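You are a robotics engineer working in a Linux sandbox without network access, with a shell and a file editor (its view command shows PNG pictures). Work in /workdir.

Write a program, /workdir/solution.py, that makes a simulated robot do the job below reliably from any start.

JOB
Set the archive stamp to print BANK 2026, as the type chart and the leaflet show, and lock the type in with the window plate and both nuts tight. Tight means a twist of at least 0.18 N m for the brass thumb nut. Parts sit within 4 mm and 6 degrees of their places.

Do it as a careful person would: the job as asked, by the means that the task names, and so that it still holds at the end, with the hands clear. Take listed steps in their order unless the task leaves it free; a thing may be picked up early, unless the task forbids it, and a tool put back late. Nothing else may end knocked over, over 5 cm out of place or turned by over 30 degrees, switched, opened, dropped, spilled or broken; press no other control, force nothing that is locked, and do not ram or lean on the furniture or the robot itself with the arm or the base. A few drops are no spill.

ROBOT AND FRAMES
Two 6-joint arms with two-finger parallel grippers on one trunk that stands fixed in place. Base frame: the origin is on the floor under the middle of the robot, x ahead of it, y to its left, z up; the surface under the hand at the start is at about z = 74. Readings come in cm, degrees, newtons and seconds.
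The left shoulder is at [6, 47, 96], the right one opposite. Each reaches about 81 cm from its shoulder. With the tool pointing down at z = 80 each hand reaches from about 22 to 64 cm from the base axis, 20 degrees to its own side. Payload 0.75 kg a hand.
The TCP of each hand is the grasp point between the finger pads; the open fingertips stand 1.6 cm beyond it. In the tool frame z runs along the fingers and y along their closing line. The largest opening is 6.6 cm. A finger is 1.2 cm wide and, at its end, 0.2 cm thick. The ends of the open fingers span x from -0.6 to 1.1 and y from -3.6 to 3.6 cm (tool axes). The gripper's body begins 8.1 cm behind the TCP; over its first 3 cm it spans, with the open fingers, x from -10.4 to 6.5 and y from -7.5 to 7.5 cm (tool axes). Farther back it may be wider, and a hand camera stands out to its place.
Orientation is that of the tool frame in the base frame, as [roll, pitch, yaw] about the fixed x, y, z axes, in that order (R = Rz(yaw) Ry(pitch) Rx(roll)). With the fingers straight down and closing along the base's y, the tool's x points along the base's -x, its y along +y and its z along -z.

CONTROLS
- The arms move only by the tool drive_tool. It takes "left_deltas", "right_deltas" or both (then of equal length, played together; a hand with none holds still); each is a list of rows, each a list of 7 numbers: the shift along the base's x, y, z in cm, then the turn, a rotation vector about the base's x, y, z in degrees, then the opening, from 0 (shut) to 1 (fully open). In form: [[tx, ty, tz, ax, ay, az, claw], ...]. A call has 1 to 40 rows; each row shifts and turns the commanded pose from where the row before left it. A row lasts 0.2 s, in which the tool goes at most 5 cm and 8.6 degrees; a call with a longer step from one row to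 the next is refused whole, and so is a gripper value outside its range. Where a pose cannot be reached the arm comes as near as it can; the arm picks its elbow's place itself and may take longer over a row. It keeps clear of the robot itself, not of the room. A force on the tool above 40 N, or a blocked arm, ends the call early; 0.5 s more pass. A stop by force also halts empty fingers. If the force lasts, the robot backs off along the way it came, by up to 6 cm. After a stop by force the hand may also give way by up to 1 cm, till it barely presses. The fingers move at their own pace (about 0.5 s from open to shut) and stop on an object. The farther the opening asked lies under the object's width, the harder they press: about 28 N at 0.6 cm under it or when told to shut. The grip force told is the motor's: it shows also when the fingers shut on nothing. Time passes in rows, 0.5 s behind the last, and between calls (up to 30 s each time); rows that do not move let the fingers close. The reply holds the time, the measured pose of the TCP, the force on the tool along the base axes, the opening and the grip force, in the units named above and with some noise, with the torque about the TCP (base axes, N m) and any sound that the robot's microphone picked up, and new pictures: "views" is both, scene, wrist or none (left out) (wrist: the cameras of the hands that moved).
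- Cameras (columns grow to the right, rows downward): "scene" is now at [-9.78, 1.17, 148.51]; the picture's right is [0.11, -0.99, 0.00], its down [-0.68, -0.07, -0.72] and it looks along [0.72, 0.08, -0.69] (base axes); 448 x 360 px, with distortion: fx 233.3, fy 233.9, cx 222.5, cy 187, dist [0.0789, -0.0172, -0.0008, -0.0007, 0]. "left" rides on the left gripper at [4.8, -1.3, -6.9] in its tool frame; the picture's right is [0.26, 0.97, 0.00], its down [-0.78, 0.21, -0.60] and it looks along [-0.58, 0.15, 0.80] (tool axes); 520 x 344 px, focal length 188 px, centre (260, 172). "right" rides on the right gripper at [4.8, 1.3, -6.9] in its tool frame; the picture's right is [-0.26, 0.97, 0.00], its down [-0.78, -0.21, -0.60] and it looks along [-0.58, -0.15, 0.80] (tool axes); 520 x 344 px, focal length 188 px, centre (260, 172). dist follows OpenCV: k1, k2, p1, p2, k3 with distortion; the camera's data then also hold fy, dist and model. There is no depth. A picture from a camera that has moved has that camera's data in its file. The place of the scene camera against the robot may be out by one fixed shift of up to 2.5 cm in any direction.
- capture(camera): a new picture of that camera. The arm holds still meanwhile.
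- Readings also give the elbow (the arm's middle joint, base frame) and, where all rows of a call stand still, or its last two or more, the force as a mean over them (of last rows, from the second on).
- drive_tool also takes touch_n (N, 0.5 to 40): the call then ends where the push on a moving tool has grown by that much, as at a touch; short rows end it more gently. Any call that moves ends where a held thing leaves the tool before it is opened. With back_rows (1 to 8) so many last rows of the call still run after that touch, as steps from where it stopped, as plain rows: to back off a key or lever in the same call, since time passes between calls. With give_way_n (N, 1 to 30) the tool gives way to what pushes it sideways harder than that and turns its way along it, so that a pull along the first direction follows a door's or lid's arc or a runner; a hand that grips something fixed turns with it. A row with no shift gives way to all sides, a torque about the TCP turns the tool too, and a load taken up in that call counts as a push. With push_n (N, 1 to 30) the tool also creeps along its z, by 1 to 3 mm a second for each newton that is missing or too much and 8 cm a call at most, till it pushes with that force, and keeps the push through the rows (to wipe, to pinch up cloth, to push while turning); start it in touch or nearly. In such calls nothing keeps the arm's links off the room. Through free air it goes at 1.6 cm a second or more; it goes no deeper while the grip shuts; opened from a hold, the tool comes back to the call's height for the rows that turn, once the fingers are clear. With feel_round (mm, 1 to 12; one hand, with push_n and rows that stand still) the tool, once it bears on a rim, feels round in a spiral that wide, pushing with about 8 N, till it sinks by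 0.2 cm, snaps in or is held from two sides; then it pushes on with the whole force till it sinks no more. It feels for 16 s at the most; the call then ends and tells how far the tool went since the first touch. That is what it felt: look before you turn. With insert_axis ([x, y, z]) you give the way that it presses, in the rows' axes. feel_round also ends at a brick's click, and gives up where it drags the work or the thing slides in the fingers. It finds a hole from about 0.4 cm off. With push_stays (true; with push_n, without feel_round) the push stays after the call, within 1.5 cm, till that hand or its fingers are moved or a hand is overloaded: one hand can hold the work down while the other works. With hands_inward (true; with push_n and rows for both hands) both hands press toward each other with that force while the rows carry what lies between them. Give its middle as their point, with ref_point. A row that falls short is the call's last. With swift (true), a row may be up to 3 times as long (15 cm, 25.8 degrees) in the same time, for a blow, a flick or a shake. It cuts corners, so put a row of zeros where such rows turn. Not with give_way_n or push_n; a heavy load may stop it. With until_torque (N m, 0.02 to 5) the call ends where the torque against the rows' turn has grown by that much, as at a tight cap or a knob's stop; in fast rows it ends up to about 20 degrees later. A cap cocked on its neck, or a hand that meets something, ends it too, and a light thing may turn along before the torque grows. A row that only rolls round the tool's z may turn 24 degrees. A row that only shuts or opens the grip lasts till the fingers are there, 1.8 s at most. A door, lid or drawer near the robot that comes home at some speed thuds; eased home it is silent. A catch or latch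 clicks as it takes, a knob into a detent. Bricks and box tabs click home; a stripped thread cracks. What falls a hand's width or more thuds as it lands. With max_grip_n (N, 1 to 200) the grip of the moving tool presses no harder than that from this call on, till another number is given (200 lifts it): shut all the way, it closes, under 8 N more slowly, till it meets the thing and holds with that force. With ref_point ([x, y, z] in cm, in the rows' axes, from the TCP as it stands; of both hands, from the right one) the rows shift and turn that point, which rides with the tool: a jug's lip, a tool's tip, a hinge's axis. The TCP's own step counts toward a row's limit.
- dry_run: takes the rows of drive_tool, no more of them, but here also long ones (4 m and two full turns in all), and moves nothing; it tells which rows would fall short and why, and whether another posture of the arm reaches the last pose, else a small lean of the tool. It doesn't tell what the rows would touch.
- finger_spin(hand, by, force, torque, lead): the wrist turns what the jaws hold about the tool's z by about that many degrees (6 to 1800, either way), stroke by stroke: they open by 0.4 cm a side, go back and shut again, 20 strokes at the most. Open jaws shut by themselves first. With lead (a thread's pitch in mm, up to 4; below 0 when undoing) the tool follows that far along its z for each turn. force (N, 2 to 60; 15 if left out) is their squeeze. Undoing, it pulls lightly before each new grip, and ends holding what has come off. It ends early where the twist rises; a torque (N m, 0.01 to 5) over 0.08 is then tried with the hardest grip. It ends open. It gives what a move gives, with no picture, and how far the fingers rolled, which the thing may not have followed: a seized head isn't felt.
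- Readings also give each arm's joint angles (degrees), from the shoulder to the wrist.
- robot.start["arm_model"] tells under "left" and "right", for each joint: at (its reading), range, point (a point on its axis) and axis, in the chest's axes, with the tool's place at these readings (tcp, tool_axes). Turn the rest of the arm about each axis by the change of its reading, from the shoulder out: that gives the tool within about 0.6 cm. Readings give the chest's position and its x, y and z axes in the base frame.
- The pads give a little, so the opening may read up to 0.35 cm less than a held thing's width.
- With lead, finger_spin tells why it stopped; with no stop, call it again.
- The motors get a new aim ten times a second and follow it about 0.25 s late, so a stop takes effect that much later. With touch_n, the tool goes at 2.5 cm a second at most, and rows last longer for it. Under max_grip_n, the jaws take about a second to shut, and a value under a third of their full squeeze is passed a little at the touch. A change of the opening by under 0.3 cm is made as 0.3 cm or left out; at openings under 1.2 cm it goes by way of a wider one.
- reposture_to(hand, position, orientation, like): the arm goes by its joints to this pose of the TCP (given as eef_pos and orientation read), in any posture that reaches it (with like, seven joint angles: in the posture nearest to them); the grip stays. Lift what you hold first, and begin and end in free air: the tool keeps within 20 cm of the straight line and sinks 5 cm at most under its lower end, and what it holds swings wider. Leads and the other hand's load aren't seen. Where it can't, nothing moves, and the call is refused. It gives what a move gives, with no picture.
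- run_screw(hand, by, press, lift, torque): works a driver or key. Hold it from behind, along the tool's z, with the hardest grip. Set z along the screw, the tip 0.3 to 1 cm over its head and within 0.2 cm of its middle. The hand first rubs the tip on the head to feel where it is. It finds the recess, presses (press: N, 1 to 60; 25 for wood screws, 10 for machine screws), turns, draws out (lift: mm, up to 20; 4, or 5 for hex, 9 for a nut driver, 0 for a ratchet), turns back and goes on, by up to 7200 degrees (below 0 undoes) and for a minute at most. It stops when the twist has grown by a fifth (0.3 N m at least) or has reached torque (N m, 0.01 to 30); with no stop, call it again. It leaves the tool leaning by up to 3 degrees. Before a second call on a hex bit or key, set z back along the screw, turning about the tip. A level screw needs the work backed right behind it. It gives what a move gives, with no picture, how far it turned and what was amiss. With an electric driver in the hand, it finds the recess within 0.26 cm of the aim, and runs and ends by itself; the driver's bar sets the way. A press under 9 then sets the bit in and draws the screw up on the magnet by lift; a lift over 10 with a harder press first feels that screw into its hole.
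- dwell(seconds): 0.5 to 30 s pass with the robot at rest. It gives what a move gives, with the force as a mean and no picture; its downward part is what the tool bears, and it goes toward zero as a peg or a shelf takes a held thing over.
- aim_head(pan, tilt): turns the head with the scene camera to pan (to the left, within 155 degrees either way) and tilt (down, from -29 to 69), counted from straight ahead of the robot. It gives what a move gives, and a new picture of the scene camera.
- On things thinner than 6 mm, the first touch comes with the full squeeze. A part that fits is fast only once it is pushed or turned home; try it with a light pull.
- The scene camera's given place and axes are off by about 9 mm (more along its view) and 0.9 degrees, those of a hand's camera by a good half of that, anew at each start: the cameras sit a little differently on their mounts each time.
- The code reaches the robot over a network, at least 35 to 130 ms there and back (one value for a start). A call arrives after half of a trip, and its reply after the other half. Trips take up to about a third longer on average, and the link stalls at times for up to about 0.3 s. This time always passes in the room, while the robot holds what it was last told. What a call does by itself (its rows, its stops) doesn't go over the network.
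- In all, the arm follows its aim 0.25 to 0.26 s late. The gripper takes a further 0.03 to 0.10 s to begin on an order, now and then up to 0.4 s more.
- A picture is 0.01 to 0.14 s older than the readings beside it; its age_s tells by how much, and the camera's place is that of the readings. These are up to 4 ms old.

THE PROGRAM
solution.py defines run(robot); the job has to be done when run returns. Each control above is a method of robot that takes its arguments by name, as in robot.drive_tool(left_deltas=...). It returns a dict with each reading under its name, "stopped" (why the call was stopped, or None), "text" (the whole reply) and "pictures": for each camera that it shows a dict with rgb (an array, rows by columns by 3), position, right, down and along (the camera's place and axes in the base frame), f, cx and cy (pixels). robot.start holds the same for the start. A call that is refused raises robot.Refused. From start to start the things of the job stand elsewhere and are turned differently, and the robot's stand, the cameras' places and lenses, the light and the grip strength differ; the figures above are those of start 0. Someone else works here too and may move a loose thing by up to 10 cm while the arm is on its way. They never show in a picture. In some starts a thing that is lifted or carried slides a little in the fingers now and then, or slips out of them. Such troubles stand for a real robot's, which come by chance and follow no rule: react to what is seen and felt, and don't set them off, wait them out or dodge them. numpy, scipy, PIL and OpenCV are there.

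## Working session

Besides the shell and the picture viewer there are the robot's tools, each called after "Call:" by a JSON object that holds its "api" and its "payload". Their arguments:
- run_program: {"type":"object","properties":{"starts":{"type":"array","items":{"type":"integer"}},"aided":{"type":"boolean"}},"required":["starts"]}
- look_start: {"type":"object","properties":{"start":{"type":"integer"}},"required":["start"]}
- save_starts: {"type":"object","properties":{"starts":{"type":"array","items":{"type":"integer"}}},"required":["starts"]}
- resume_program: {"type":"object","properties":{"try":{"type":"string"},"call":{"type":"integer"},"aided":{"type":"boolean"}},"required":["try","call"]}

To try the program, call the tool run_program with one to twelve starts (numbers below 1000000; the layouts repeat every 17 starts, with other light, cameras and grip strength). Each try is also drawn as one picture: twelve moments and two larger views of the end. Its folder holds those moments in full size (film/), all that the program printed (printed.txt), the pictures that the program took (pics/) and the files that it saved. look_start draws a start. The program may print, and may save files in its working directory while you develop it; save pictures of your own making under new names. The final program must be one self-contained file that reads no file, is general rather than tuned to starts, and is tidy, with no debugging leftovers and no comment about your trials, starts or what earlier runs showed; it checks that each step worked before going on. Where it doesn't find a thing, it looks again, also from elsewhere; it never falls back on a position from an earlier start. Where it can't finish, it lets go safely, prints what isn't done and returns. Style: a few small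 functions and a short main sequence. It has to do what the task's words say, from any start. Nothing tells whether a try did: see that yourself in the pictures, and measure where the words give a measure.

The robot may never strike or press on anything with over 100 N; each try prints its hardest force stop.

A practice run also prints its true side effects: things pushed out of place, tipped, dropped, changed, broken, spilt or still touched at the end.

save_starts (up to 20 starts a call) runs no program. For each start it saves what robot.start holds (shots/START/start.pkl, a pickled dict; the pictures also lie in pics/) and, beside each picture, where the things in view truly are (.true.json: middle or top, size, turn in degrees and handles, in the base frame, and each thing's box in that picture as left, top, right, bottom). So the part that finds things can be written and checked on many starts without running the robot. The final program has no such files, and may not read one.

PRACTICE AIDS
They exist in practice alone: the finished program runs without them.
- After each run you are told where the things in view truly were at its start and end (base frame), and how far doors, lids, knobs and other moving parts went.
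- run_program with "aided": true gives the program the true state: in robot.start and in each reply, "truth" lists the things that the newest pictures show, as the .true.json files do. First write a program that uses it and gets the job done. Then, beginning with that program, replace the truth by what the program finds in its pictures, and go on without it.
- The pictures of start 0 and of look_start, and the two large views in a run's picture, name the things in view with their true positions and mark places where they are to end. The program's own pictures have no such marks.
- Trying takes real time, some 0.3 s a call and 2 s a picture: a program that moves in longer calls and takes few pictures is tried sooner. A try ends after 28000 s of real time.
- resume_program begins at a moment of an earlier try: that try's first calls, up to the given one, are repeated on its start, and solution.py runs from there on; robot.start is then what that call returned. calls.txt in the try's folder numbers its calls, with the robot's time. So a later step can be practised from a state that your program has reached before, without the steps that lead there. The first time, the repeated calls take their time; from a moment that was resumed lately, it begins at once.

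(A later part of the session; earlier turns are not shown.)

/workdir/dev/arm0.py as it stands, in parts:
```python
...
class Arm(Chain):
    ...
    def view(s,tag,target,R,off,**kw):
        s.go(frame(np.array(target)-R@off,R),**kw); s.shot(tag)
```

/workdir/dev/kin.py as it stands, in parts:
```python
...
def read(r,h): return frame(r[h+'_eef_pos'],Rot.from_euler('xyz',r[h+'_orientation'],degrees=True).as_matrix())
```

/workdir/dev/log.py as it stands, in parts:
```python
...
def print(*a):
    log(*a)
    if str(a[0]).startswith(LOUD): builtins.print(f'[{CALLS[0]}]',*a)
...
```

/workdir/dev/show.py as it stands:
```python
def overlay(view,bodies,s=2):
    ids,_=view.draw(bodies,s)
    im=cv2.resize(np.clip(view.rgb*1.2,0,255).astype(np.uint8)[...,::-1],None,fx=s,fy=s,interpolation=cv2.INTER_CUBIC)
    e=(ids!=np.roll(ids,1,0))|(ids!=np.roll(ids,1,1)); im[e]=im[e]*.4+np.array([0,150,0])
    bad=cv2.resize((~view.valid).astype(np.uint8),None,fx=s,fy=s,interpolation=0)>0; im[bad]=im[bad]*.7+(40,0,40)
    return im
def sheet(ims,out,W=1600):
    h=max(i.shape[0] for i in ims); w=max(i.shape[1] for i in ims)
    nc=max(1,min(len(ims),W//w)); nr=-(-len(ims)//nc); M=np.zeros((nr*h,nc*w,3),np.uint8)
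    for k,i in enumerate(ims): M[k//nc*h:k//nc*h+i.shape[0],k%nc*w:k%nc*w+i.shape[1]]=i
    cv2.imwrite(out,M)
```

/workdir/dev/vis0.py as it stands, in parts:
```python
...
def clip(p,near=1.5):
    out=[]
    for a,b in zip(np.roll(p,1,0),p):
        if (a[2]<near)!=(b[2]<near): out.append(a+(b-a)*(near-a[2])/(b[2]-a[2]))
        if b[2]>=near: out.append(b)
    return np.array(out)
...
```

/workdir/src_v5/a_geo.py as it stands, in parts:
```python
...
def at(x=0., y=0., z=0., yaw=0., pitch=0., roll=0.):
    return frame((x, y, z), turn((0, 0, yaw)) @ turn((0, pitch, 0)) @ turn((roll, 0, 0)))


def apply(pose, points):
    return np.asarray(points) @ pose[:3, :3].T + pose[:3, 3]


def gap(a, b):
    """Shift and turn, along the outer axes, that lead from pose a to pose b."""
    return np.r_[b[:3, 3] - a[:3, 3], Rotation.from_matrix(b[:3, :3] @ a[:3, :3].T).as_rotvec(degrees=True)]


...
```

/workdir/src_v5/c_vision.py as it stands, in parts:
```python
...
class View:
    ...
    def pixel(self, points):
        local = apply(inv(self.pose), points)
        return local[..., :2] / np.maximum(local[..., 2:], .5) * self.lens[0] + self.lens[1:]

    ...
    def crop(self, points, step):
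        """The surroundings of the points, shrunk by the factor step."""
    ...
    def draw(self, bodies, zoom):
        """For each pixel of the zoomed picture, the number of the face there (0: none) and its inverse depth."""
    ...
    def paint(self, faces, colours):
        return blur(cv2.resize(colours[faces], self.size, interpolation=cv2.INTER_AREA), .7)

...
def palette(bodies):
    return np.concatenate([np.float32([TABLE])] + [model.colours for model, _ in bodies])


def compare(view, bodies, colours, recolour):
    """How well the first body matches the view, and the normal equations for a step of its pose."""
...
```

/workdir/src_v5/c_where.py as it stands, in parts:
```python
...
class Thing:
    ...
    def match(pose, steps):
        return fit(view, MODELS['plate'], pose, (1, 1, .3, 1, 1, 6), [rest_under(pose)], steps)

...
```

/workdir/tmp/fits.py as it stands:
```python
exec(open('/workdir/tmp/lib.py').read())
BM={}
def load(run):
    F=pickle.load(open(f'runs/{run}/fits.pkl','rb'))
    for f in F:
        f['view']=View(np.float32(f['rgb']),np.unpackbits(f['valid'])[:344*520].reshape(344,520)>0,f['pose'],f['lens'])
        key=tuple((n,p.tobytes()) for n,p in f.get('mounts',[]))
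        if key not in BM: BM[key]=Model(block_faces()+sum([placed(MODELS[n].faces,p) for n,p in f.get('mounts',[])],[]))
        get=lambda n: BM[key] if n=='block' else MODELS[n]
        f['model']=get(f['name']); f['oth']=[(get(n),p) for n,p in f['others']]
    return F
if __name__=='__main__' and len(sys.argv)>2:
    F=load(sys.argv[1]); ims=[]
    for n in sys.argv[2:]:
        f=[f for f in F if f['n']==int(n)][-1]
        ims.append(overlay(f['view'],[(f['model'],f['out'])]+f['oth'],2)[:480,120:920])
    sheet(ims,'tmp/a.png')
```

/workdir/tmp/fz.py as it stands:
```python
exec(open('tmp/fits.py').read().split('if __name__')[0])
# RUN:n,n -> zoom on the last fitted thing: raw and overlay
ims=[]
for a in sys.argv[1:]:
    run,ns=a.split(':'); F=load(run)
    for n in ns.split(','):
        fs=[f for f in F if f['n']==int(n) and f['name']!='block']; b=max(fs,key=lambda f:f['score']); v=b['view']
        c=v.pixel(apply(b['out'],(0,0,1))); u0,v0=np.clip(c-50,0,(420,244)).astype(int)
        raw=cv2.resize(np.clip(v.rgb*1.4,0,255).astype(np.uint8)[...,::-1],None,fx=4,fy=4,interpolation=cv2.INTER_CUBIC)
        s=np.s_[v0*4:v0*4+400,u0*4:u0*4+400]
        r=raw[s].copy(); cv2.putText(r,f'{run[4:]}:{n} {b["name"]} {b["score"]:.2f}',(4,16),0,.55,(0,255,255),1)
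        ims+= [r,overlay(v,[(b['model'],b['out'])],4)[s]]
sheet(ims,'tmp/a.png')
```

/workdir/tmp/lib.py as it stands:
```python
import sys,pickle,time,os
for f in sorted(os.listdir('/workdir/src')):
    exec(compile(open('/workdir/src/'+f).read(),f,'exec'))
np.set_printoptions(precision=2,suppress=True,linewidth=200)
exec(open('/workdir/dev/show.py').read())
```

```bash
cd /workdir && python tmp/fz.py 062_start109:59,69 && awk -F'[][]' '$2>=55 && $2<=71' runs/062_start109/dev.txt | grep "block\|error" | cut -c1-120
```

```text
[55]    fit block 0.67 [0.30 0.18 0.38 0.13 -0.50 -0.02]
[55]    fit block 0.67 [0.30 0.18 0.38 0.13 -0.51 -0.01]
[55]    error l [0.04 0.05 -0.76 -0.96 1.26 -0.00]
[59]    fit block 0.45 [-0.11 -0.06 0.08 0.11 -0.32 -0.30]
[59]    fit block 0.45 [-0.11 -0.07 0.08 0.11 -0.32 -0.29]
[59]    fit block 0.47 [-0.39 0.03 0.26 -0.01 0.09 -0.06]
[59]    fit block 0.42 [-0.11 -0.01 0.08 0.09 -0.28 -0.23]
[59]    fit block 0.45 [-0.11 -0.07 0.08 0.10 -0.32 -0.27]
[59]    fit block 0.50 [0.34 -0.02 -0.35 0.03 0.44 -0.21]
[59]    fit block 0.59 [0.53 0.02 0.18 0.01 -0.02 -0.21]
[59]    error l [-0.46 0.06 -0.94 -0.96 1.28 0.20]
[69]    fit block 0.63 [-0.50 0.03 -0.45 0.12 -0.23 0.26]
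[69]    fit block 0.63 [-0.50 0.03 -0.44 0.12 -0.23 0.26]
[69]    fit block 0.62 [-0.50 0.03 -0.44 0.12 -0.22 0.26]
[69]    fit block 0.62 [-0.48 -0.02 -0.53 0.02 -0.44 0.28]
[69]    fit block 0.51 [0.07 0.08 0.17 0.19 -0.26 0.18]
[69]    fit block 0.50 [0.10 0.07 0.51 0.12 -0.34 0.18]
[69]    fit block 0.27 [0.40 -0.03 -0.04 0.06 0.16 0.01]
[69]    error l [0.05 0.02 -0.48 -1.07 1.52 -0.05]
[71]    fit block 0.59 [-0.03 -0.02 0.07 0.08 -0.13 0.07]
[71]    fit block 0.59 [-0.03 -0.02 0.07 0.08 -0.14 0.07]
[71]    error l [0.10 0.06 -0.54 -1.15 1.66 -0.12]
```

View /workdir/tmp/a.png

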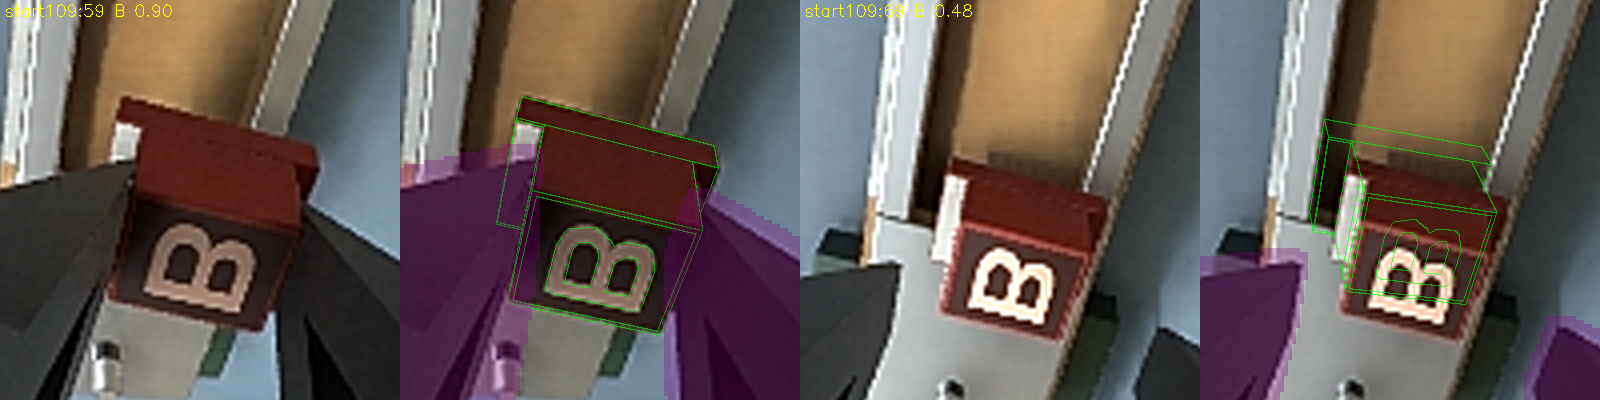

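```bash
cd /workdir && cat > tmp/bs.py <<'EOF'
import re,sys,glob,numpy as np
from collections import defaultdict
for f in sorted(sum([glob.glob(f'runs/{p}*/dev.txt') for p in sys.argv[1:]],[])):
    G=defaultdict(list); E=[]
    for l in open(f):
        m=re.match(r'\[(\d+)\]\s+fit block (\S+) \[(.*?)\]',l)
        if m: G[int(m[1])].append((float(m[2]),np.array(m[3].split(),float)))
        m=re.match(r'\[(\d+)\]\s+error (\w) \[(.*?)\]',l)
        if m: E.append((int(m[1]),np.array(m[3].split(),float)))
    for n,g in G.items():
        if len(g)==7:
            b=max(g,key=lambda x:x[0]); N[0]+=0 if 0 else 1 if 'N' in globals() else 0
            if abs(b[1][0])>.28 or b[0]<.55:
                i=[k for k,e in enumerate(E) if e[0]==n][0]
                u={round(x[1][0],1):x[0] for x in sorted(g,key=lambda x:x[0])}
                print(f[5:17],n,'best %.2f dx %.2f dz %.2f'%(b[0],b[1][0],b[1][2]),' '.join('%.1f:%.2f'%kv for kv in sorted(u.items())),'| err x',' '.join('%.2f'%e[1][0] for e in E[i-1:i+2]))
EOF
sed -i 's/; N\[0\].*//' tmp/bs.py; python tmp/bs.py 057 062 | cut -c1-170; grep -c "SET" runs/062*/dev.txt | tr '\n' ' '
```

```text
057_start102 58 best 0.74 dx 0.79 dz -0.63 -0.2:0.73 0.2:0.44 0.8:0.74 | err x -0.44 -1.23 -0.49
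057_start105 101 best 0.75 dx 0.74 dz -0.15 -0.3:0.72 -0.2:0.73 0.1:0.47 0.7:0.75 | err x -0.22 -0.94 -0.74
057_start105 126 best 0.74 dx 0.76 dz -0.17 -0.2:0.72 0.1:0.46 0.8:0.74 | err x -0.15 -0.87 -0.10
057_start105 477 best 0.84 dx -0.32 dz -0.24 -0.3:0.84 -0.1:0.29 0.4:0.21 | err x 1.01 1.30 1.04
062_start109 59 best 0.59 dx 0.53 dz 0.18 -0.4:0.47 -0.1:0.45 0.3:0.50 0.5:0.59 | err x 0.04 -0.46 0.05
062_start109 69 best 0.63 dx -0.50 dz -0.45 -0.5:0.63 0.1:0.51 0.4:0.27 | err x -0.46 0.05 0.10
062_start110 169 best 0.53 dx -0.09 dz 0.47 -0.1:0.53 0.4:0.29 | err x -0.44 -0.31 -0.26
062_start110 255 best 0.74 dx 0.34 dz -0.14 -0.4:0.36 -0.3:0.32 0.3:0.74 | err x -0.60 -0.84 -0.59
062_start112 260 best 0.72 dx 0.34 dz -0.05 0.1:0.38 0.2:0.43 0.3:0.72 | err x -0.72 -0.99 -0.87
runs/062_start106/dev.txt:11 runs/062_start107/dev.txt:10 runs/062_start108/dev.txt:10 runs/062_start109/dev.txt:11 runs/062_start110/dev.txt:10 runs/062_start111/dev.txt:10 runs/062_start112/dev.txt:10 runs/062_start113/dev.txt:10 
```

```bash
cd /workdir && cat tmp/fits.py | head -40; cat dev/show.py; cat tmp/fb.py
```

```text
exec(open('/workdir/tmp/lib.py').read())
BM={}
def load(run):
    F=pickle.load(open(f'runs/{run}/fits.pkl','rb'))
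    for f in F:
        f['view']=View(np.float32(f['rgb']),np.unpackbits(f['valid'])[:344*520].reshape(344,520)>0,f['pose'],f['lens'])
        key=tuple((n,p.tobytes()) for n,p in f.get('mounts',[]))
        if key not in BM: BM[key]=Model(block_faces()+sum([placed(MODELS[n].faces,p) for n,p in f.get('mounts',[])],[]))
        get=lambda n: BM[key] if n=='block' else MODELS[n]
        f['model']=get(f['name']); f['oth']=[(get(n),p) for n,p in f['others']]
    return F
if __name__=='__main__' and len(sys.argv)>2:
    F=load(sys.argv[1]); ims=[]
    for n in sys.argv[2:]:
        f=[f for f in F if f['n']==int(n)][-1]
        ims.append(overlay(f['view'],[(f['model'],f['out'])]+f['oth'],2)[:480,120:920])
    sheet(ims,'tmp/a.png')
def overlay(view,bodies,s=2):
    ids,_=view.draw(bodies,s)
    im=cv2.resize(np.clip(view.rgb*1.2,0,255).astype(np.uint8)[...,::-1],None,fx=s,fy=s,interpolation=cv2.INTER_CUBIC)
    e=(ids!=np.roll(ids,1,0))|(ids!=np.roll(ids,1,1)); im[e]=im[e]*.4+np.array([0,150,0])
    bad=cv2.resize((~view.valid).astype(np.uint8),None,fx=s,fy=s,interpolation=0)>0; im[bad]=im[bad]*.7+(40,0,40)
    return im
def sheet(ims,out,W=1600):
    h=max(i.shape[0] for i in ims); w=max(i.shape[1] for i in ims)
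    nc=max(1,min(len(ims),W//w)); nr=-(-len(ims)//nc); M=np.zeros((nr*h,nc*w,3),np.uint8)
    for k,i in enumerate(ims): M[k//nc*h:k//nc*h+i.shape[0],k%nc*w:k%nc*w+i.shape[1]]=i
    cv2.imwrite(out,M)
exec(open('tmp/fits.py').read().split('if __name__')[0])
# RUN:n,n  -> raw picture and overlay of the block fit + load
ims=[]
for a in sys.argv[1:]:
    run,ns=a.split(':'); F=load(run)
    for n in ns.split(','):
        fs=[f for f in F if f['n']==int(n)]; b=fs[0]; v=b['view']
        raw=cv2.resize(np.clip(v.rgb*1.2,0,255).astype(np.uint8)[...,::-1],None,fx=2,fy=2,interpolation=cv2.INTER_CUBIC)
        ims+= [raw[:520,120:920],overlay(v,[(b['model'],b['out'])]+b['oth'],2)[:520,120:920]]
sheet(ims,'tmp/a.png')
```

```bash
cd /workdir && cat > tmp/x.py <<'EOF'
exec(open('tmp/fits.py').read().split('if __name__')[0])
F=load('062_start109'); fs=[f for f in F if f['n']==59 and f['name']=='block']; v=fs[0]['view']
raw=cv2.resize(np.clip(v.rgb*1.2,0,255).astype(np.uint8)[...,::-1],None,fx=2,fy=2,interpolation=cv2.INTER_CUBIC)
s=np.s_[:520,260:790]
sheet([raw[s]]+[overlay(v,[(f['model'],f['out'])]+f['oth'],2)[s] for f in (fs[0],fs[6])],'tmp/a.png')
EOF
python tmp/x.py
```

```text
(no output)
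```

View /workdir/tmp/a.png

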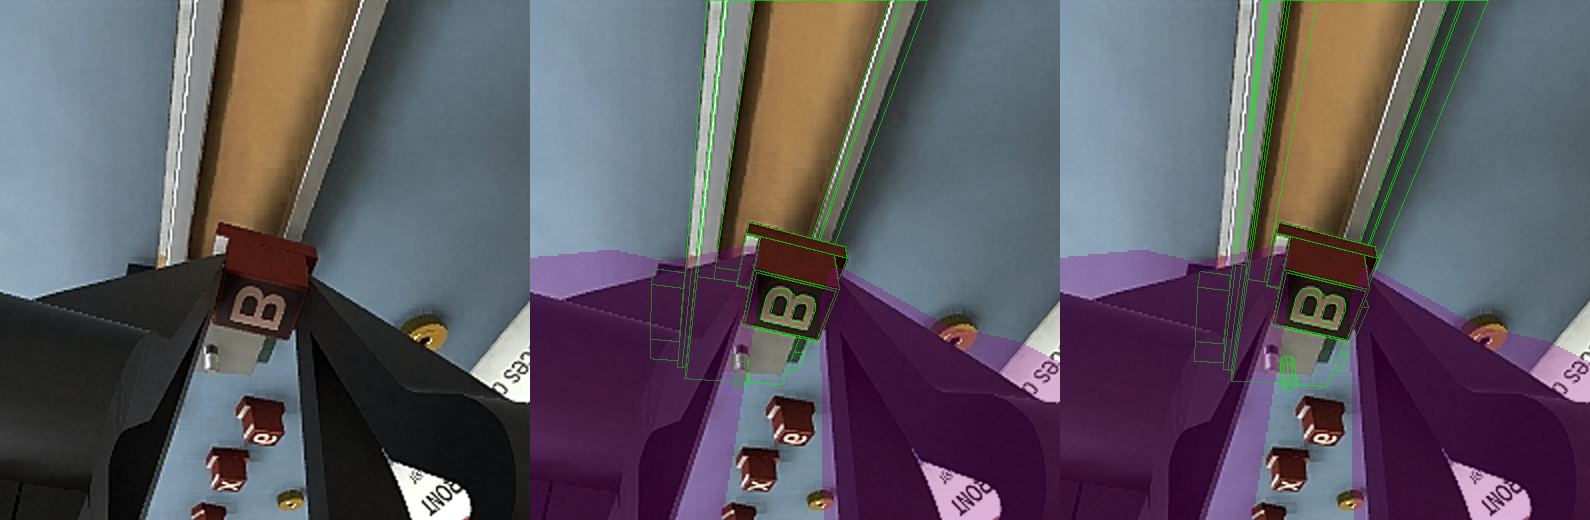

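```bash
cd /workdir && cat > tmp/x.py <<'EOF'
exec(open('tmp/fits.py').read().split('if __name__')[0])
import glob
from collections import defaultdict
def hue_miss(view,model,pose,others):
    part=view.crop(apply(pose,model.points),2); bodies=[(model,pose),*others]
    drawn=part.paint(part.draw(bodies,2)[0],palette(bodies))
    w=lambda rgb:(rgb[...,0]-rgb[...,2])/(rgb[...,0]+rgb[...,2]+20)
    return abs(w(drawn)-w(part.rgb))[part.valid].mean()
def plain(view,model,pose,others):
    part=view.crop(apply(pose,model.points),1); bodies=[(model,pose),*others]
    return compare(part,bodies,palette(bodies),False)[0]
R=[]
for run in sorted(glob.glob('runs/057*')+glob.glob('runs/062*')):
    F=load(run[5:]); G=defaultdict(list)
    for f in F:
        if f['name']=='block': G[f['n']].append(f)
    for n,g in G.items():
        if len(g)<7: continue
        C=[]
        for f in sorted(g,key=lambda f:-f['score']):
            d=gap(at(),inv(f['guess'])@f['out'])[:3]
            if all(norm(d-c[0])>.2 for c in C): C.append((d,f['score'],plain(f['view'],f['model'],f['out'],f['oth']),hue_miss(f['view'],f['model'],f['out'],f['oth'])))
        R.append((run[5:],n,C))
pickle.dump(R,open('tmp/bs.pkl','wb'))
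for run,n,C in R:
    if len(C)>1 and (max(range(len(C)),key=lambda i:C[i][2]) or C[0][1]-C[1][1]<.1):
        print(run,n,' | '.join('%.2f,%.2f: %.2f %.2f %.3f'%(c[0][0],c[0][2],*c[1:]) for c in C))
print(len(R))
EOF
time python tmp/x.py
```

```text
057_start100 67 0.09,0.18: 0.62 0.37 0.052 | 0.15,0.44: 0.58 0.19 0.052 | -0.39,-0.73: 0.32 -0.19 0.065 | 0.64,-0.07: 0.25 0.15 0.060
057_start100 103 -0.01,0.15: 0.70 0.51 0.046 | 0.08,0.36: 0.69 0.37 0.047 | 0.52,0.16: 0.31 0.19 0.056
057_start100 124 -0.07,0.16: 0.73 0.52 0.049 | -0.00,0.39: 0.71 0.44 0.049 | 0.45,0.21: 0.24 0.11 0.058
057_start100 161 -0.07,0.15: 0.74 0.55 0.050 | -0.01,0.37: 0.74 0.45 0.056 | 0.42,0.04: 0.28 0.10 0.063
057_start100 182 -0.13,0.19: 0.79 0.61 0.044 | -0.07,0.39: 0.79 0.52 0.049 | 0.38,0.27: 0.27 0.02 0.061
057_start101 107 0.08,0.19: 0.58 0.25 0.037 | 0.07,-0.14: 0.53 0.22 0.037 | -0.38,-0.90: 0.52 0.01 0.047 | 0.54,-0.30: 0.49 -0.00 0.046 | -0.25,0.10: 0.34 -0.05 0.040
057_start101 118 0.01,-0.53: 0.63 0.38 0.031 | 0.06,-0.25: 0.60 0.23 0.031 | 0.57,-0.45: 0.31 0.11 0.041
057_start101 140 0.08,0.07: 0.71 0.49 0.031 | 0.17,0.32: 0.70 0.36 0.032 | -0.56,-0.06: 0.33 -0.02 0.051 | 0.63,-0.39: 0.23 0.06 0.040
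057_start101 153 0.17,-0.40: 0.79 0.57 0.046 | 0.18,-0.05: 0.71 0.47 0.044 | 0.67,-0.47: 0.57 0.37 0.053 | -0.10,0.19: 0.35 -0.07 0.047 | -0.52,-0.26: 0.22 0.03 0.062
057_start101 163 0.00,0.09: 0.73 0.54 0.035 | 0.09,0.32: 0.72 0.46 0.034 | 0.55,-0.13: 0.49 0.33 0.041 | -0.44,-0.20: 0.19 0.02 0.049
057_start101 204 0.12,0.23: 0.77 0.49 0.035 | 0.05,0.04: 0.76 0.57 0.033 | 0.48,-0.17: 0.51 0.35 0.041 | -0.43,-0.12: 0.19 0.01 0.055
057_start101 215 0.12,-0.17: 0.84 0.62 0.038 | 0.13,0.04: 0.79 0.55 0.037 | 0.39,-0.05: 0.61 0.39 0.044 | -0.26,-0.47: 0.26 -0.02 0.064
057_start101 225 0.15,0.20: 0.82 0.54 0.038 | 0.08,0.01: 0.81 0.61 0.039 | 0.48,-0.16: 0.52 0.35 0.047 | -0.35,-0.06: 0.22 -0.02 0.066
057_start102 58 0.79,-0.63: 0.74 -0.14 0.058 | -0.21,-0.55: 0.73 0.50 0.037 | -0.20,-0.09: 0.62 0.23 0.036 | 0.21,-0.18: 0.44 -0.09 0.046 | -0.15,0.59: 0.14 -0.02 0.043
057_start102 223 -0.13,-0.26: 0.75 0.57 0.058 | -0.13,-0.01: 0.74 0.46 0.061 | -0.44,0.33: 0.52 0.30 0.072 | 0.35,-0.26: 0.33 -0.05 0.072 | 0.54,0.05: 0.29 0.10 0.086
057_start103 68 0.04,0.04: 0.62 0.37 0.044 | 0.09,0.32: 0.59 0.19 0.044 | 0.58,0.07: 0.29 0.15 0.054
057_start103 91 0.05,0.09: 0.72 0.51 0.042 | 0.12,0.32: 0.71 0.40 0.042 | 0.60,-0.16: 0.26 0.07 0.050 | -0.51,-0.25: 0.12 -0.06 0.056
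057_start103 112 0.02,0.04: 0.74 0.54 0.039 | 0.08,0.25: 0.73 0.46 0.039 | -0.18,0.13: 0.58 0.29 0.044 | 0.54,-0.18: 0.29 0.14 0.047
057_start103 151 0.01,0.06: 0.76 0.57 0.034 | 0.06,0.26: 0.76 0.49 0.035 | 0.44,-0.08: 0.51 0.33 0.041
057_start103 162 -0.00,-0.13: 0.81 0.60 0.036 | 0.02,0.10: 0.81 0.58 0.035 | -0.29,0.28: 0.70 0.39 0.044 | 0.32,-0.15: 0.60 0.37 0.042
057_start104 67 0.09,-0.04: 0.61 0.38 0.029 | 0.14,0.20: 0.58 0.20 0.029 | -0.47,-0.61: 0.33 -0.17 0.045 | 0.63,-0.34: 0.27 0.14 0.037
057_start104 92 0.13,0.16: 0.69 0.37 0.029 | 0.04,-0.06: 0.69 0.49 0.029 | 0.63,-0.40: 0.32 0.20 0.036 | -0.45,-0.44: 0.16 -0.08 0.043
057_start104 116 0.15,-0.09: 0.72 0.54 0.032 | 0.22,0.13: 0.72 0.45 0.032 | 0.57,-0.31: 0.46 0.30 0.038 | -0.50,-0.24: 0.27 -0.00 0.052
057_start104 154 0.17,0.15: 0.75 0.47 0.037 | 0.11,-0.07: 0.75 0.55 0.035 | 0.48,-0.27: 0.51 0.33 0.043 | -0.46,-0.28: 0.28 -0.01 0.058
057_start105 101 0.74,-0.15: 0.75 -0.13 0.067 | -0.25,-0.07: 0.73 0.50 0.044 | -0.24,0.43: 0.55 0.23 0.044 | 0.12,0.22: 0.47 -0.03 0.053 | 0.08,-0.42: 0.20 -0.02 0.046
057_start105 126 0.76,-0.17: 0.74 -0.13 0.072 | -0.25,-0.05: 0.72 0.51 0.047 | -0.23,0.44: 0.57 0.23 0.047 | 0.14,0.23: 0.46 -0.03 0.057
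057_start105 138 -0.26,-0.33: 0.72 0.50 0.046 | 0.76,-0.44: 0.69 -0.12 0.071 | -0.24,0.19: 0.58 0.27 0.045 | 0.16,-0.07: 0.46 -0.05 0.055
057_start105 149 0.07,-0.16: 0.63 0.39 0.034 | 0.11,0.16: 0.61 0.21 0.035 | -0.47,-0.71: 0.39 -0.18 0.050 | 0.67,-0.31: 0.22 0.09 0.042
057_start105 226 -0.27,-0.06: 0.73 0.50 0.055 | 0.74,-0.13: 0.71 -0.11 0.079 | -0.27,0.51: 0.53 0.19 0.055 | 0.14,0.21: 0.50 0.01 0.064
057_start105 237 0.13,-0.15: 0.70 0.53 0.040 | 0.20,0.08: 0.69 0.42 0.040 | -0.48,-0.39: 0.38 0.04 0.059 | 0.69,-0.40: 0.23 0.08 0.047
057_start105 259 0.17,-0.11: 0.71 0.55 0.053 | 0.22,0.10: 0.70 0.46 0.053 | -0.46,-0.29: 0.33 0.01 0.073 | 0.65,-0.30: 0.26 0.15 0.060
057_start105 288 -0.26,-0.43: 0.72 0.49 0.068 | 0.75,-0.53: 0.71 -0.12 0.098 | -0.25,0.10: 0.58 0.23 0.073 | 0.13,-0.13: 0.48 -0.01 0.083
057_start105 298 0.24,0.09: 0.73 0.49 0.060 | 0.19,-0.11: 0.73 0.57 0.060 | 0.52,-0.29: 0.48 0.36 0.064 | -0.42,-0.38: 0.22 0.04 0.070
057_start105 343 -0.26,-0.45: 0.71 0.49 0.039 | 0.68,-0.48: 0.69 -0.09 0.072 | -0.25,-0.04: 0.61 0.34 0.042 | 0.09,0.06: 0.48 -0.00 0.056
062_start106 57 0.02,-0.09: 0.68 0.42 0.036 | -0.42,-0.54: 0.64 0.03 0.052 | 0.02,0.53: 0.57 0.29 0.034 | 0.54,0.01: 0.45 -0.10 0.044 | -0.28,0.58: 0.24 0.07 0.041
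062_start106 67 0.03,0.18: 0.58 0.42 0.029 | 0.06,0.49: 0.55 0.26 0.029 | -0.52,-0.36: 0.31 -0.12 0.046 | 0.58,0.15: 0.26 0.16 0.037
062_start106 119 0.09,0.18: 0.59 0.23 0.034 | -0.41,0.60: 0.50 -0.00 0.045 | -0.20,0.26: 0.25 0.10 0.041 | 0.27,0.27: 0.13 -0.01 0.041
062_start106 181 0.08,-0.24: 0.64 0.40 0.040 | 0.06,0.20: 0.60 0.33 0.038 | -0.40,0.52: 0.55 -0.03 0.054 | 0.04,0.53: 0.52 0.33 0.041 | 0.61,-0.26: 0.31 -0.06 0.051
062_start106 194 0.12,-0.30: 0.65 0.45 0.034 | 0.11,-0.14: 0.59 0.36 0.031 | 0.10,0.20: 0.59 0.29 0.030 | 0.63,-0.22: 0.38 -0.10 0.044 | -0.35,-0.21: 0.37 -0.02 0.055
062_start106 242 0.13,-0.32: 0.67 0.47 0.036 | 0.12,-0.02: 0.65 0.42 0.035 | -0.39,0.53: 0.44 0.03 0.049 | 0.15,0.27: 0.14 -0.04 0.043
062_start106 263 0.14,-0.28: 0.78 0.59 0.032 | 0.14,0.14: 0.71 0.50 0.030 | -0.49,0.43: 0.44 -0.07 0.042 | -0.01,0.53: 0.29 0.13 0.034
062_start107 67 0.01,0.00: 0.60 0.42 0.031 | 0.05,0.22: 0.52 0.28 0.030 | 0.56,0.04: 0.29 0.17 0.040
062_start107 104 0.02,0.11: 0.69 0.52 0.033 | 0.08,0.31: 0.69 0.41 0.034 | -0.41,0.05: 0.36 0.23 0.042 | 0.59,-0.00: 0.24 0.07 0.042
062_start107 127 0.02,0.08: 0.72 0.57 0.031 | 0.07,0.25: 0.72 0.50 0.031 | 0.53,-0.14: 0.48 0.35 0.038 | -0.46,-0.44: 0.16 -0.10 0.047
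062_start107 165 -0.04,0.23: 0.74 0.51 0.031 | -0.09,0.06: 0.74 0.59 0.031 | 0.39,-0.10: 0.51 0.37 0.038
062_start108 67 0.06,0.21: 0.65 0.42 0.040 | 0.11,0.43: 0.63 0.26 0.041 | -0.18,0.18: 0.35 0.05 0.045 | 0.60,0.11: 0.32 0.12 0.052
062_start108 154 0.11,-0.43: 0.71 0.52 0.031 | 0.15,-0.06: 0.63 0.34 0.030 | 0.66,-0.40: 0.47 0.21 0.042 | -0.12,0.14: 0.37 0.21 0.034 | -0.41,-0.77: 0.35 -0.02 0.042
062_start108 176 0.15,-0.42: 0.79 0.59 0.035 | 0.16,-0.21: 0.71 0.51 0.033 | -0.37,-0.70: 0.39 0.10 0.047 | 0.72,-0.42: 0.36 0.15 0.049 | -0.08,0.05: 0.33 0.00 0.037
062_start108 213 0.13,-0.29: 0.82 0.63 0.035 | 0.15,-0.06: 0.76 0.53 0.035 | -0.17,-0.01: 0.55 0.29 0.041 | 0.60,-0.36: 0.35 0.13 0.046
062_start108 237 0.21,-0.27: 0.81 0.64 0.038 | 0.23,-0.03: 0.78 0.57 0.036 | -0.01,0.23: 0.71 0.52 0.040 | 0.57,-0.23: 0.59 0.39 0.046 | -0.24,-0.38: 0.28 0.08 0.063
062_start108 247 -0.08,0.32: 0.82 0.54 0.037 | -0.13,0.18: 0.81 0.64 0.037 | 0.36,0.07: 0.27 -0.05 0.050
062_start108 418 0.28,-0.44: 0.75 0.59 0.037 | 0.26,-0.17: 0.74 0.60 0.047
062_start109 59 0.53,0.18: 0.59 0.17 0.081 | 0.34,-0.35: 0.50 0.05 0.070 | -0.39,0.26: 0.47 0.18 0.067 | -0.11,0.08: 0.45 0.20 0.063
062_start109 93 -0.12,-0.37: 0.60 0.39 0.063 | 0.51,0.30: 0.57 0.19 0.082 | 0.33,-0.23: 0.53 0.03 0.070 | -0.14,0.26: 0.47 0.21 0.064 | -0.42,0.13: 0.31 -0.06 0.067
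062_start109 103 0.15,0.17: 0.58 0.18 0.052 | 0.09,-0.05: 0.58 0.35 0.052 | -0.56,-0.23: 0.31 -0.14 0.069 | 0.64,-0.21: 0.26 0.11 0.061
062_start109 141 0.17,0.10: 0.68 0.38 0.053 | 0.06,-0.05: 0.67 0.49 0.053 | -0.55,-0.27: 0.34 0.04 0.071 | 0.62,-0.36: 0.25 0.09 0.061
062_start109 166 0.20,0.12: 0.71 0.44 0.061 | 0.12,-0.05: 0.70 0.51 0.059 | 0.57,-0.29: 0.50 0.31 0.068 | -0.63,-0.04: 0.25 0.09 0.076
062_start109 206 0.09,-0.02: 0.73 0.53 0.053 | 0.14,0.19: 0.72 0.48 0.059 | 0.47,-0.19: 0.52 0.33 0.063 | -0.38,-0.18: 0.29 0.15 0.062
062_start110 67 0.11,0.17: 0.63 0.36 0.038 | 0.13,0.54: 0.56 0.19 0.039 | -0.40,-0.47: 0.40 -0.16 0.053 | 0.66,-0.01: 0.24 0.16 0.047
062_start110 89 -0.03,0.19: 0.69 0.50 0.036 | 0.03,0.49: 0.66 0.39 0.037 | 0.52,0.18: 0.25 0.14 0.045
062_start110 111 -0.04,0.24: 0.65 0.46 0.040 | -0.00,0.54: 0.65 0.38 0.041 | 0.47,0.07: 0.24 0.03 0.047
062_start110 138 0.28,-0.22: 0.73 0.30 0.039 | -0.29,-0.37: 0.65 0.05 0.059 | -0.34,0.18: 0.41 0.00 0.058 | 0.18,0.93: 0.34 0.18 0.052
062_start110 148 0.08,0.61: 0.59 0.26 0.037 | 0.02,0.36: 0.58 0.36 0.035 | 0.49,-0.36: 0.22 0.04 0.045 | -0.30,-0.52: 0.17 -0.05 0.058
062_start110 180 0.28,-0.43: 0.75 0.47 0.037 | 0.24,-0.01: 0.70 0.42 0.037 | 0.21,0.58: 0.67 0.21 0.042 | -0.39,0.81: 0.52 0.02 0.055 | -0.35,-0.45: 0.32 -0.05 0.064
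062_start110 190 -0.02,0.56: 0.55 0.32 0.043 | 0.02,0.38: 0.54 0.28 0.044 | 0.14,0.70: 0.26 0.15 0.047
062_start110 219 0.28,-0.27: 0.78 0.33 0.038 | 0.24,0.34: 0.70 0.22 0.035 | -0.54,0.61: 0.44 -0.03 0.050 | -0.48,0.16: 0.41 -0.10 0.054
062_start110 229 -0.01,0.73: 0.59 0.37 0.045 | 0.04,0.53: 0.55 0.32 0.046 | -0.27,0.01: 0.20 -0.17 0.062
062_start110 271 -0.03,0.70: 0.65 0.47 0.047 | 0.01,0.42: 0.62 0.43 0.048 | -0.44,-0.13: 0.26 -0.03 0.062 | 0.35,0.58: 0.13 -0.15 0.053
062_start110 334 0.27,-0.16: 0.83 0.60 0.029 | 0.17,0.04: 0.76 0.67 0.028 | -0.16,0.52: 0.47 0.12 0.038
062_start111 67 0.02,0.04: 0.61 0.42 0.031 | 0.06,0.29: 0.58 0.26 0.032 | 0.55,0.09: 0.31 0.14 0.042
062_start111 162 -0.04,-0.15: 0.84 0.67 0.055 | -0.00,0.14: 0.81 0.59 0.060 | -0.29,0.34: 0.70 0.48 0.067 | 0.33,-0.10: 0.56 0.37 0.068
062_start112 57 0.19,-0.45: 0.70 0.44 0.049 | -0.29,-0.83: 0.62 0.03 0.051 | 0.18,0.18: 0.58 0.28 0.047 | 0.19,0.74: 0.42 0.18 0.048 | -0.20,0.41: 0.33 -0.00 0.047
062_start112 67 0.05,0.13: 0.63 0.43 0.039 | 0.09,0.43: 0.58 0.28 0.040 | 0.59,0.13: 0.30 0.14 0.050 | -0.50,-0.41: 0.30 -0.17 0.055
062_start112 103 0.01,0.41: 0.69 0.37 0.048 | -0.06,0.22: 0.68 0.50 0.047 | 0.49,0.11: 0.25 0.09 0.057
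062_start112 155 0.26,-0.37: 0.81 0.60 0.073 | 0.26,-0.15: 0.71 0.51 0.072 | -0.20,-0.79: 0.48 0.03 0.093 | 0.37,0.04: 0.42 0.24 0.074 | -0.15,0.08: 0.33 0.07 0.085
062_start112 270 -0.09,0.37: 0.70 0.55 0.066 | -0.12,0.03: 0.66 0.48 0.061 | -0.10,0.16: 0.65 0.44 0.063 | 0.34,0.16: 0.18 -0.11 0.074
062_start113 67 0.11,-0.16: 0.63 0.35 0.031 | 0.16,0.12: 0.58 0.15 0.032 | -0.57,-0.24: 0.33 -0.15 0.051 | 0.65,-0.44: 0.24 0.10 0.041
062_start113 89 0.02,-0.11: 0.72 0.49 0.032 | 0.11,0.14: 0.71 0.37 0.032 | 0.58,-0.44: 0.22 0.09 0.040 | -0.49,-0.59: 0.13 -0.09 0.046
062_start113 110 0.07,-0.12: 0.75 0.54 0.031 | 0.14,0.11: 0.74 0.46 0.031 | 0.56,-0.38: 0.48 0.31 0.038 | -0.58,-0.22: 0.29 -0.01 0.051
062_start113 139 0.04,-0.38: 0.80 0.61 0.034 | 0.06,-0.13: 0.74 0.50 0.035 | -0.22,-0.08: 0.65 0.33 0.040 | 0.54,-0.33: 0.28 0.15 0.045
062_start113 149 0.05,-0.14: 0.76 0.57 0.032 | 0.12,0.05: 0.76 0.51 0.032 | 0.48,-0.34: 0.53 0.36 0.038 | -0.51,-0.33: 0.25 0.01 0.055
062_start113 160 0.03,-0.17: 0.84 0.65 0.036 | 0.04,-0.05: 0.80 0.59 0.034 | -0.26,0.13: 0.63 0.35 0.045 | 0.55,-0.25: 0.24 0.07 0.045
062_start113 170 0.05,-0.21: 0.81 0.62 0.039 | 0.12,-0.02: 0.81 0.54 0.038 | 0.46,-0.34: 0.53 0.37 0.047 | -0.37,-0.28: 0.21 -0.02 0.066
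315
real	0m46.975s
user	0m40.342s
sys	0m3.288s
```

```bash
cd /workdir && cat > tmp/x.py <<'EOF'
exec(open('tmp/fits.py').read().split('if __name__')[0])
F=load('057_start101'); ims=[]
for n in (522,524,577,579,606,608,587,589):
    b=[f for f in F if f['n']==n and f['name']=='nut'][-1]; v=b['view']
    c=v.pixel(apply(b['out'],(0,0,.6))); u0,v0=np.clip(c-33,0,(420,244)).astype(int)
    r=cv2.resize(np.clip(v.rgb*1.3,0,255).astype(np.uint8)[v0:v0+66,u0:u0+66,::-1],None,fx=6,fy=6,interpolation=cv2.INTER_CUBIC).copy()
    cv2.putText(r,str(n),(4,16),0,.55,(0,255,255),1); ims.append(r)
sheet(ims,'tmp/a.png')
EOF
python tmp/x.py
```

```text
(no output)
```

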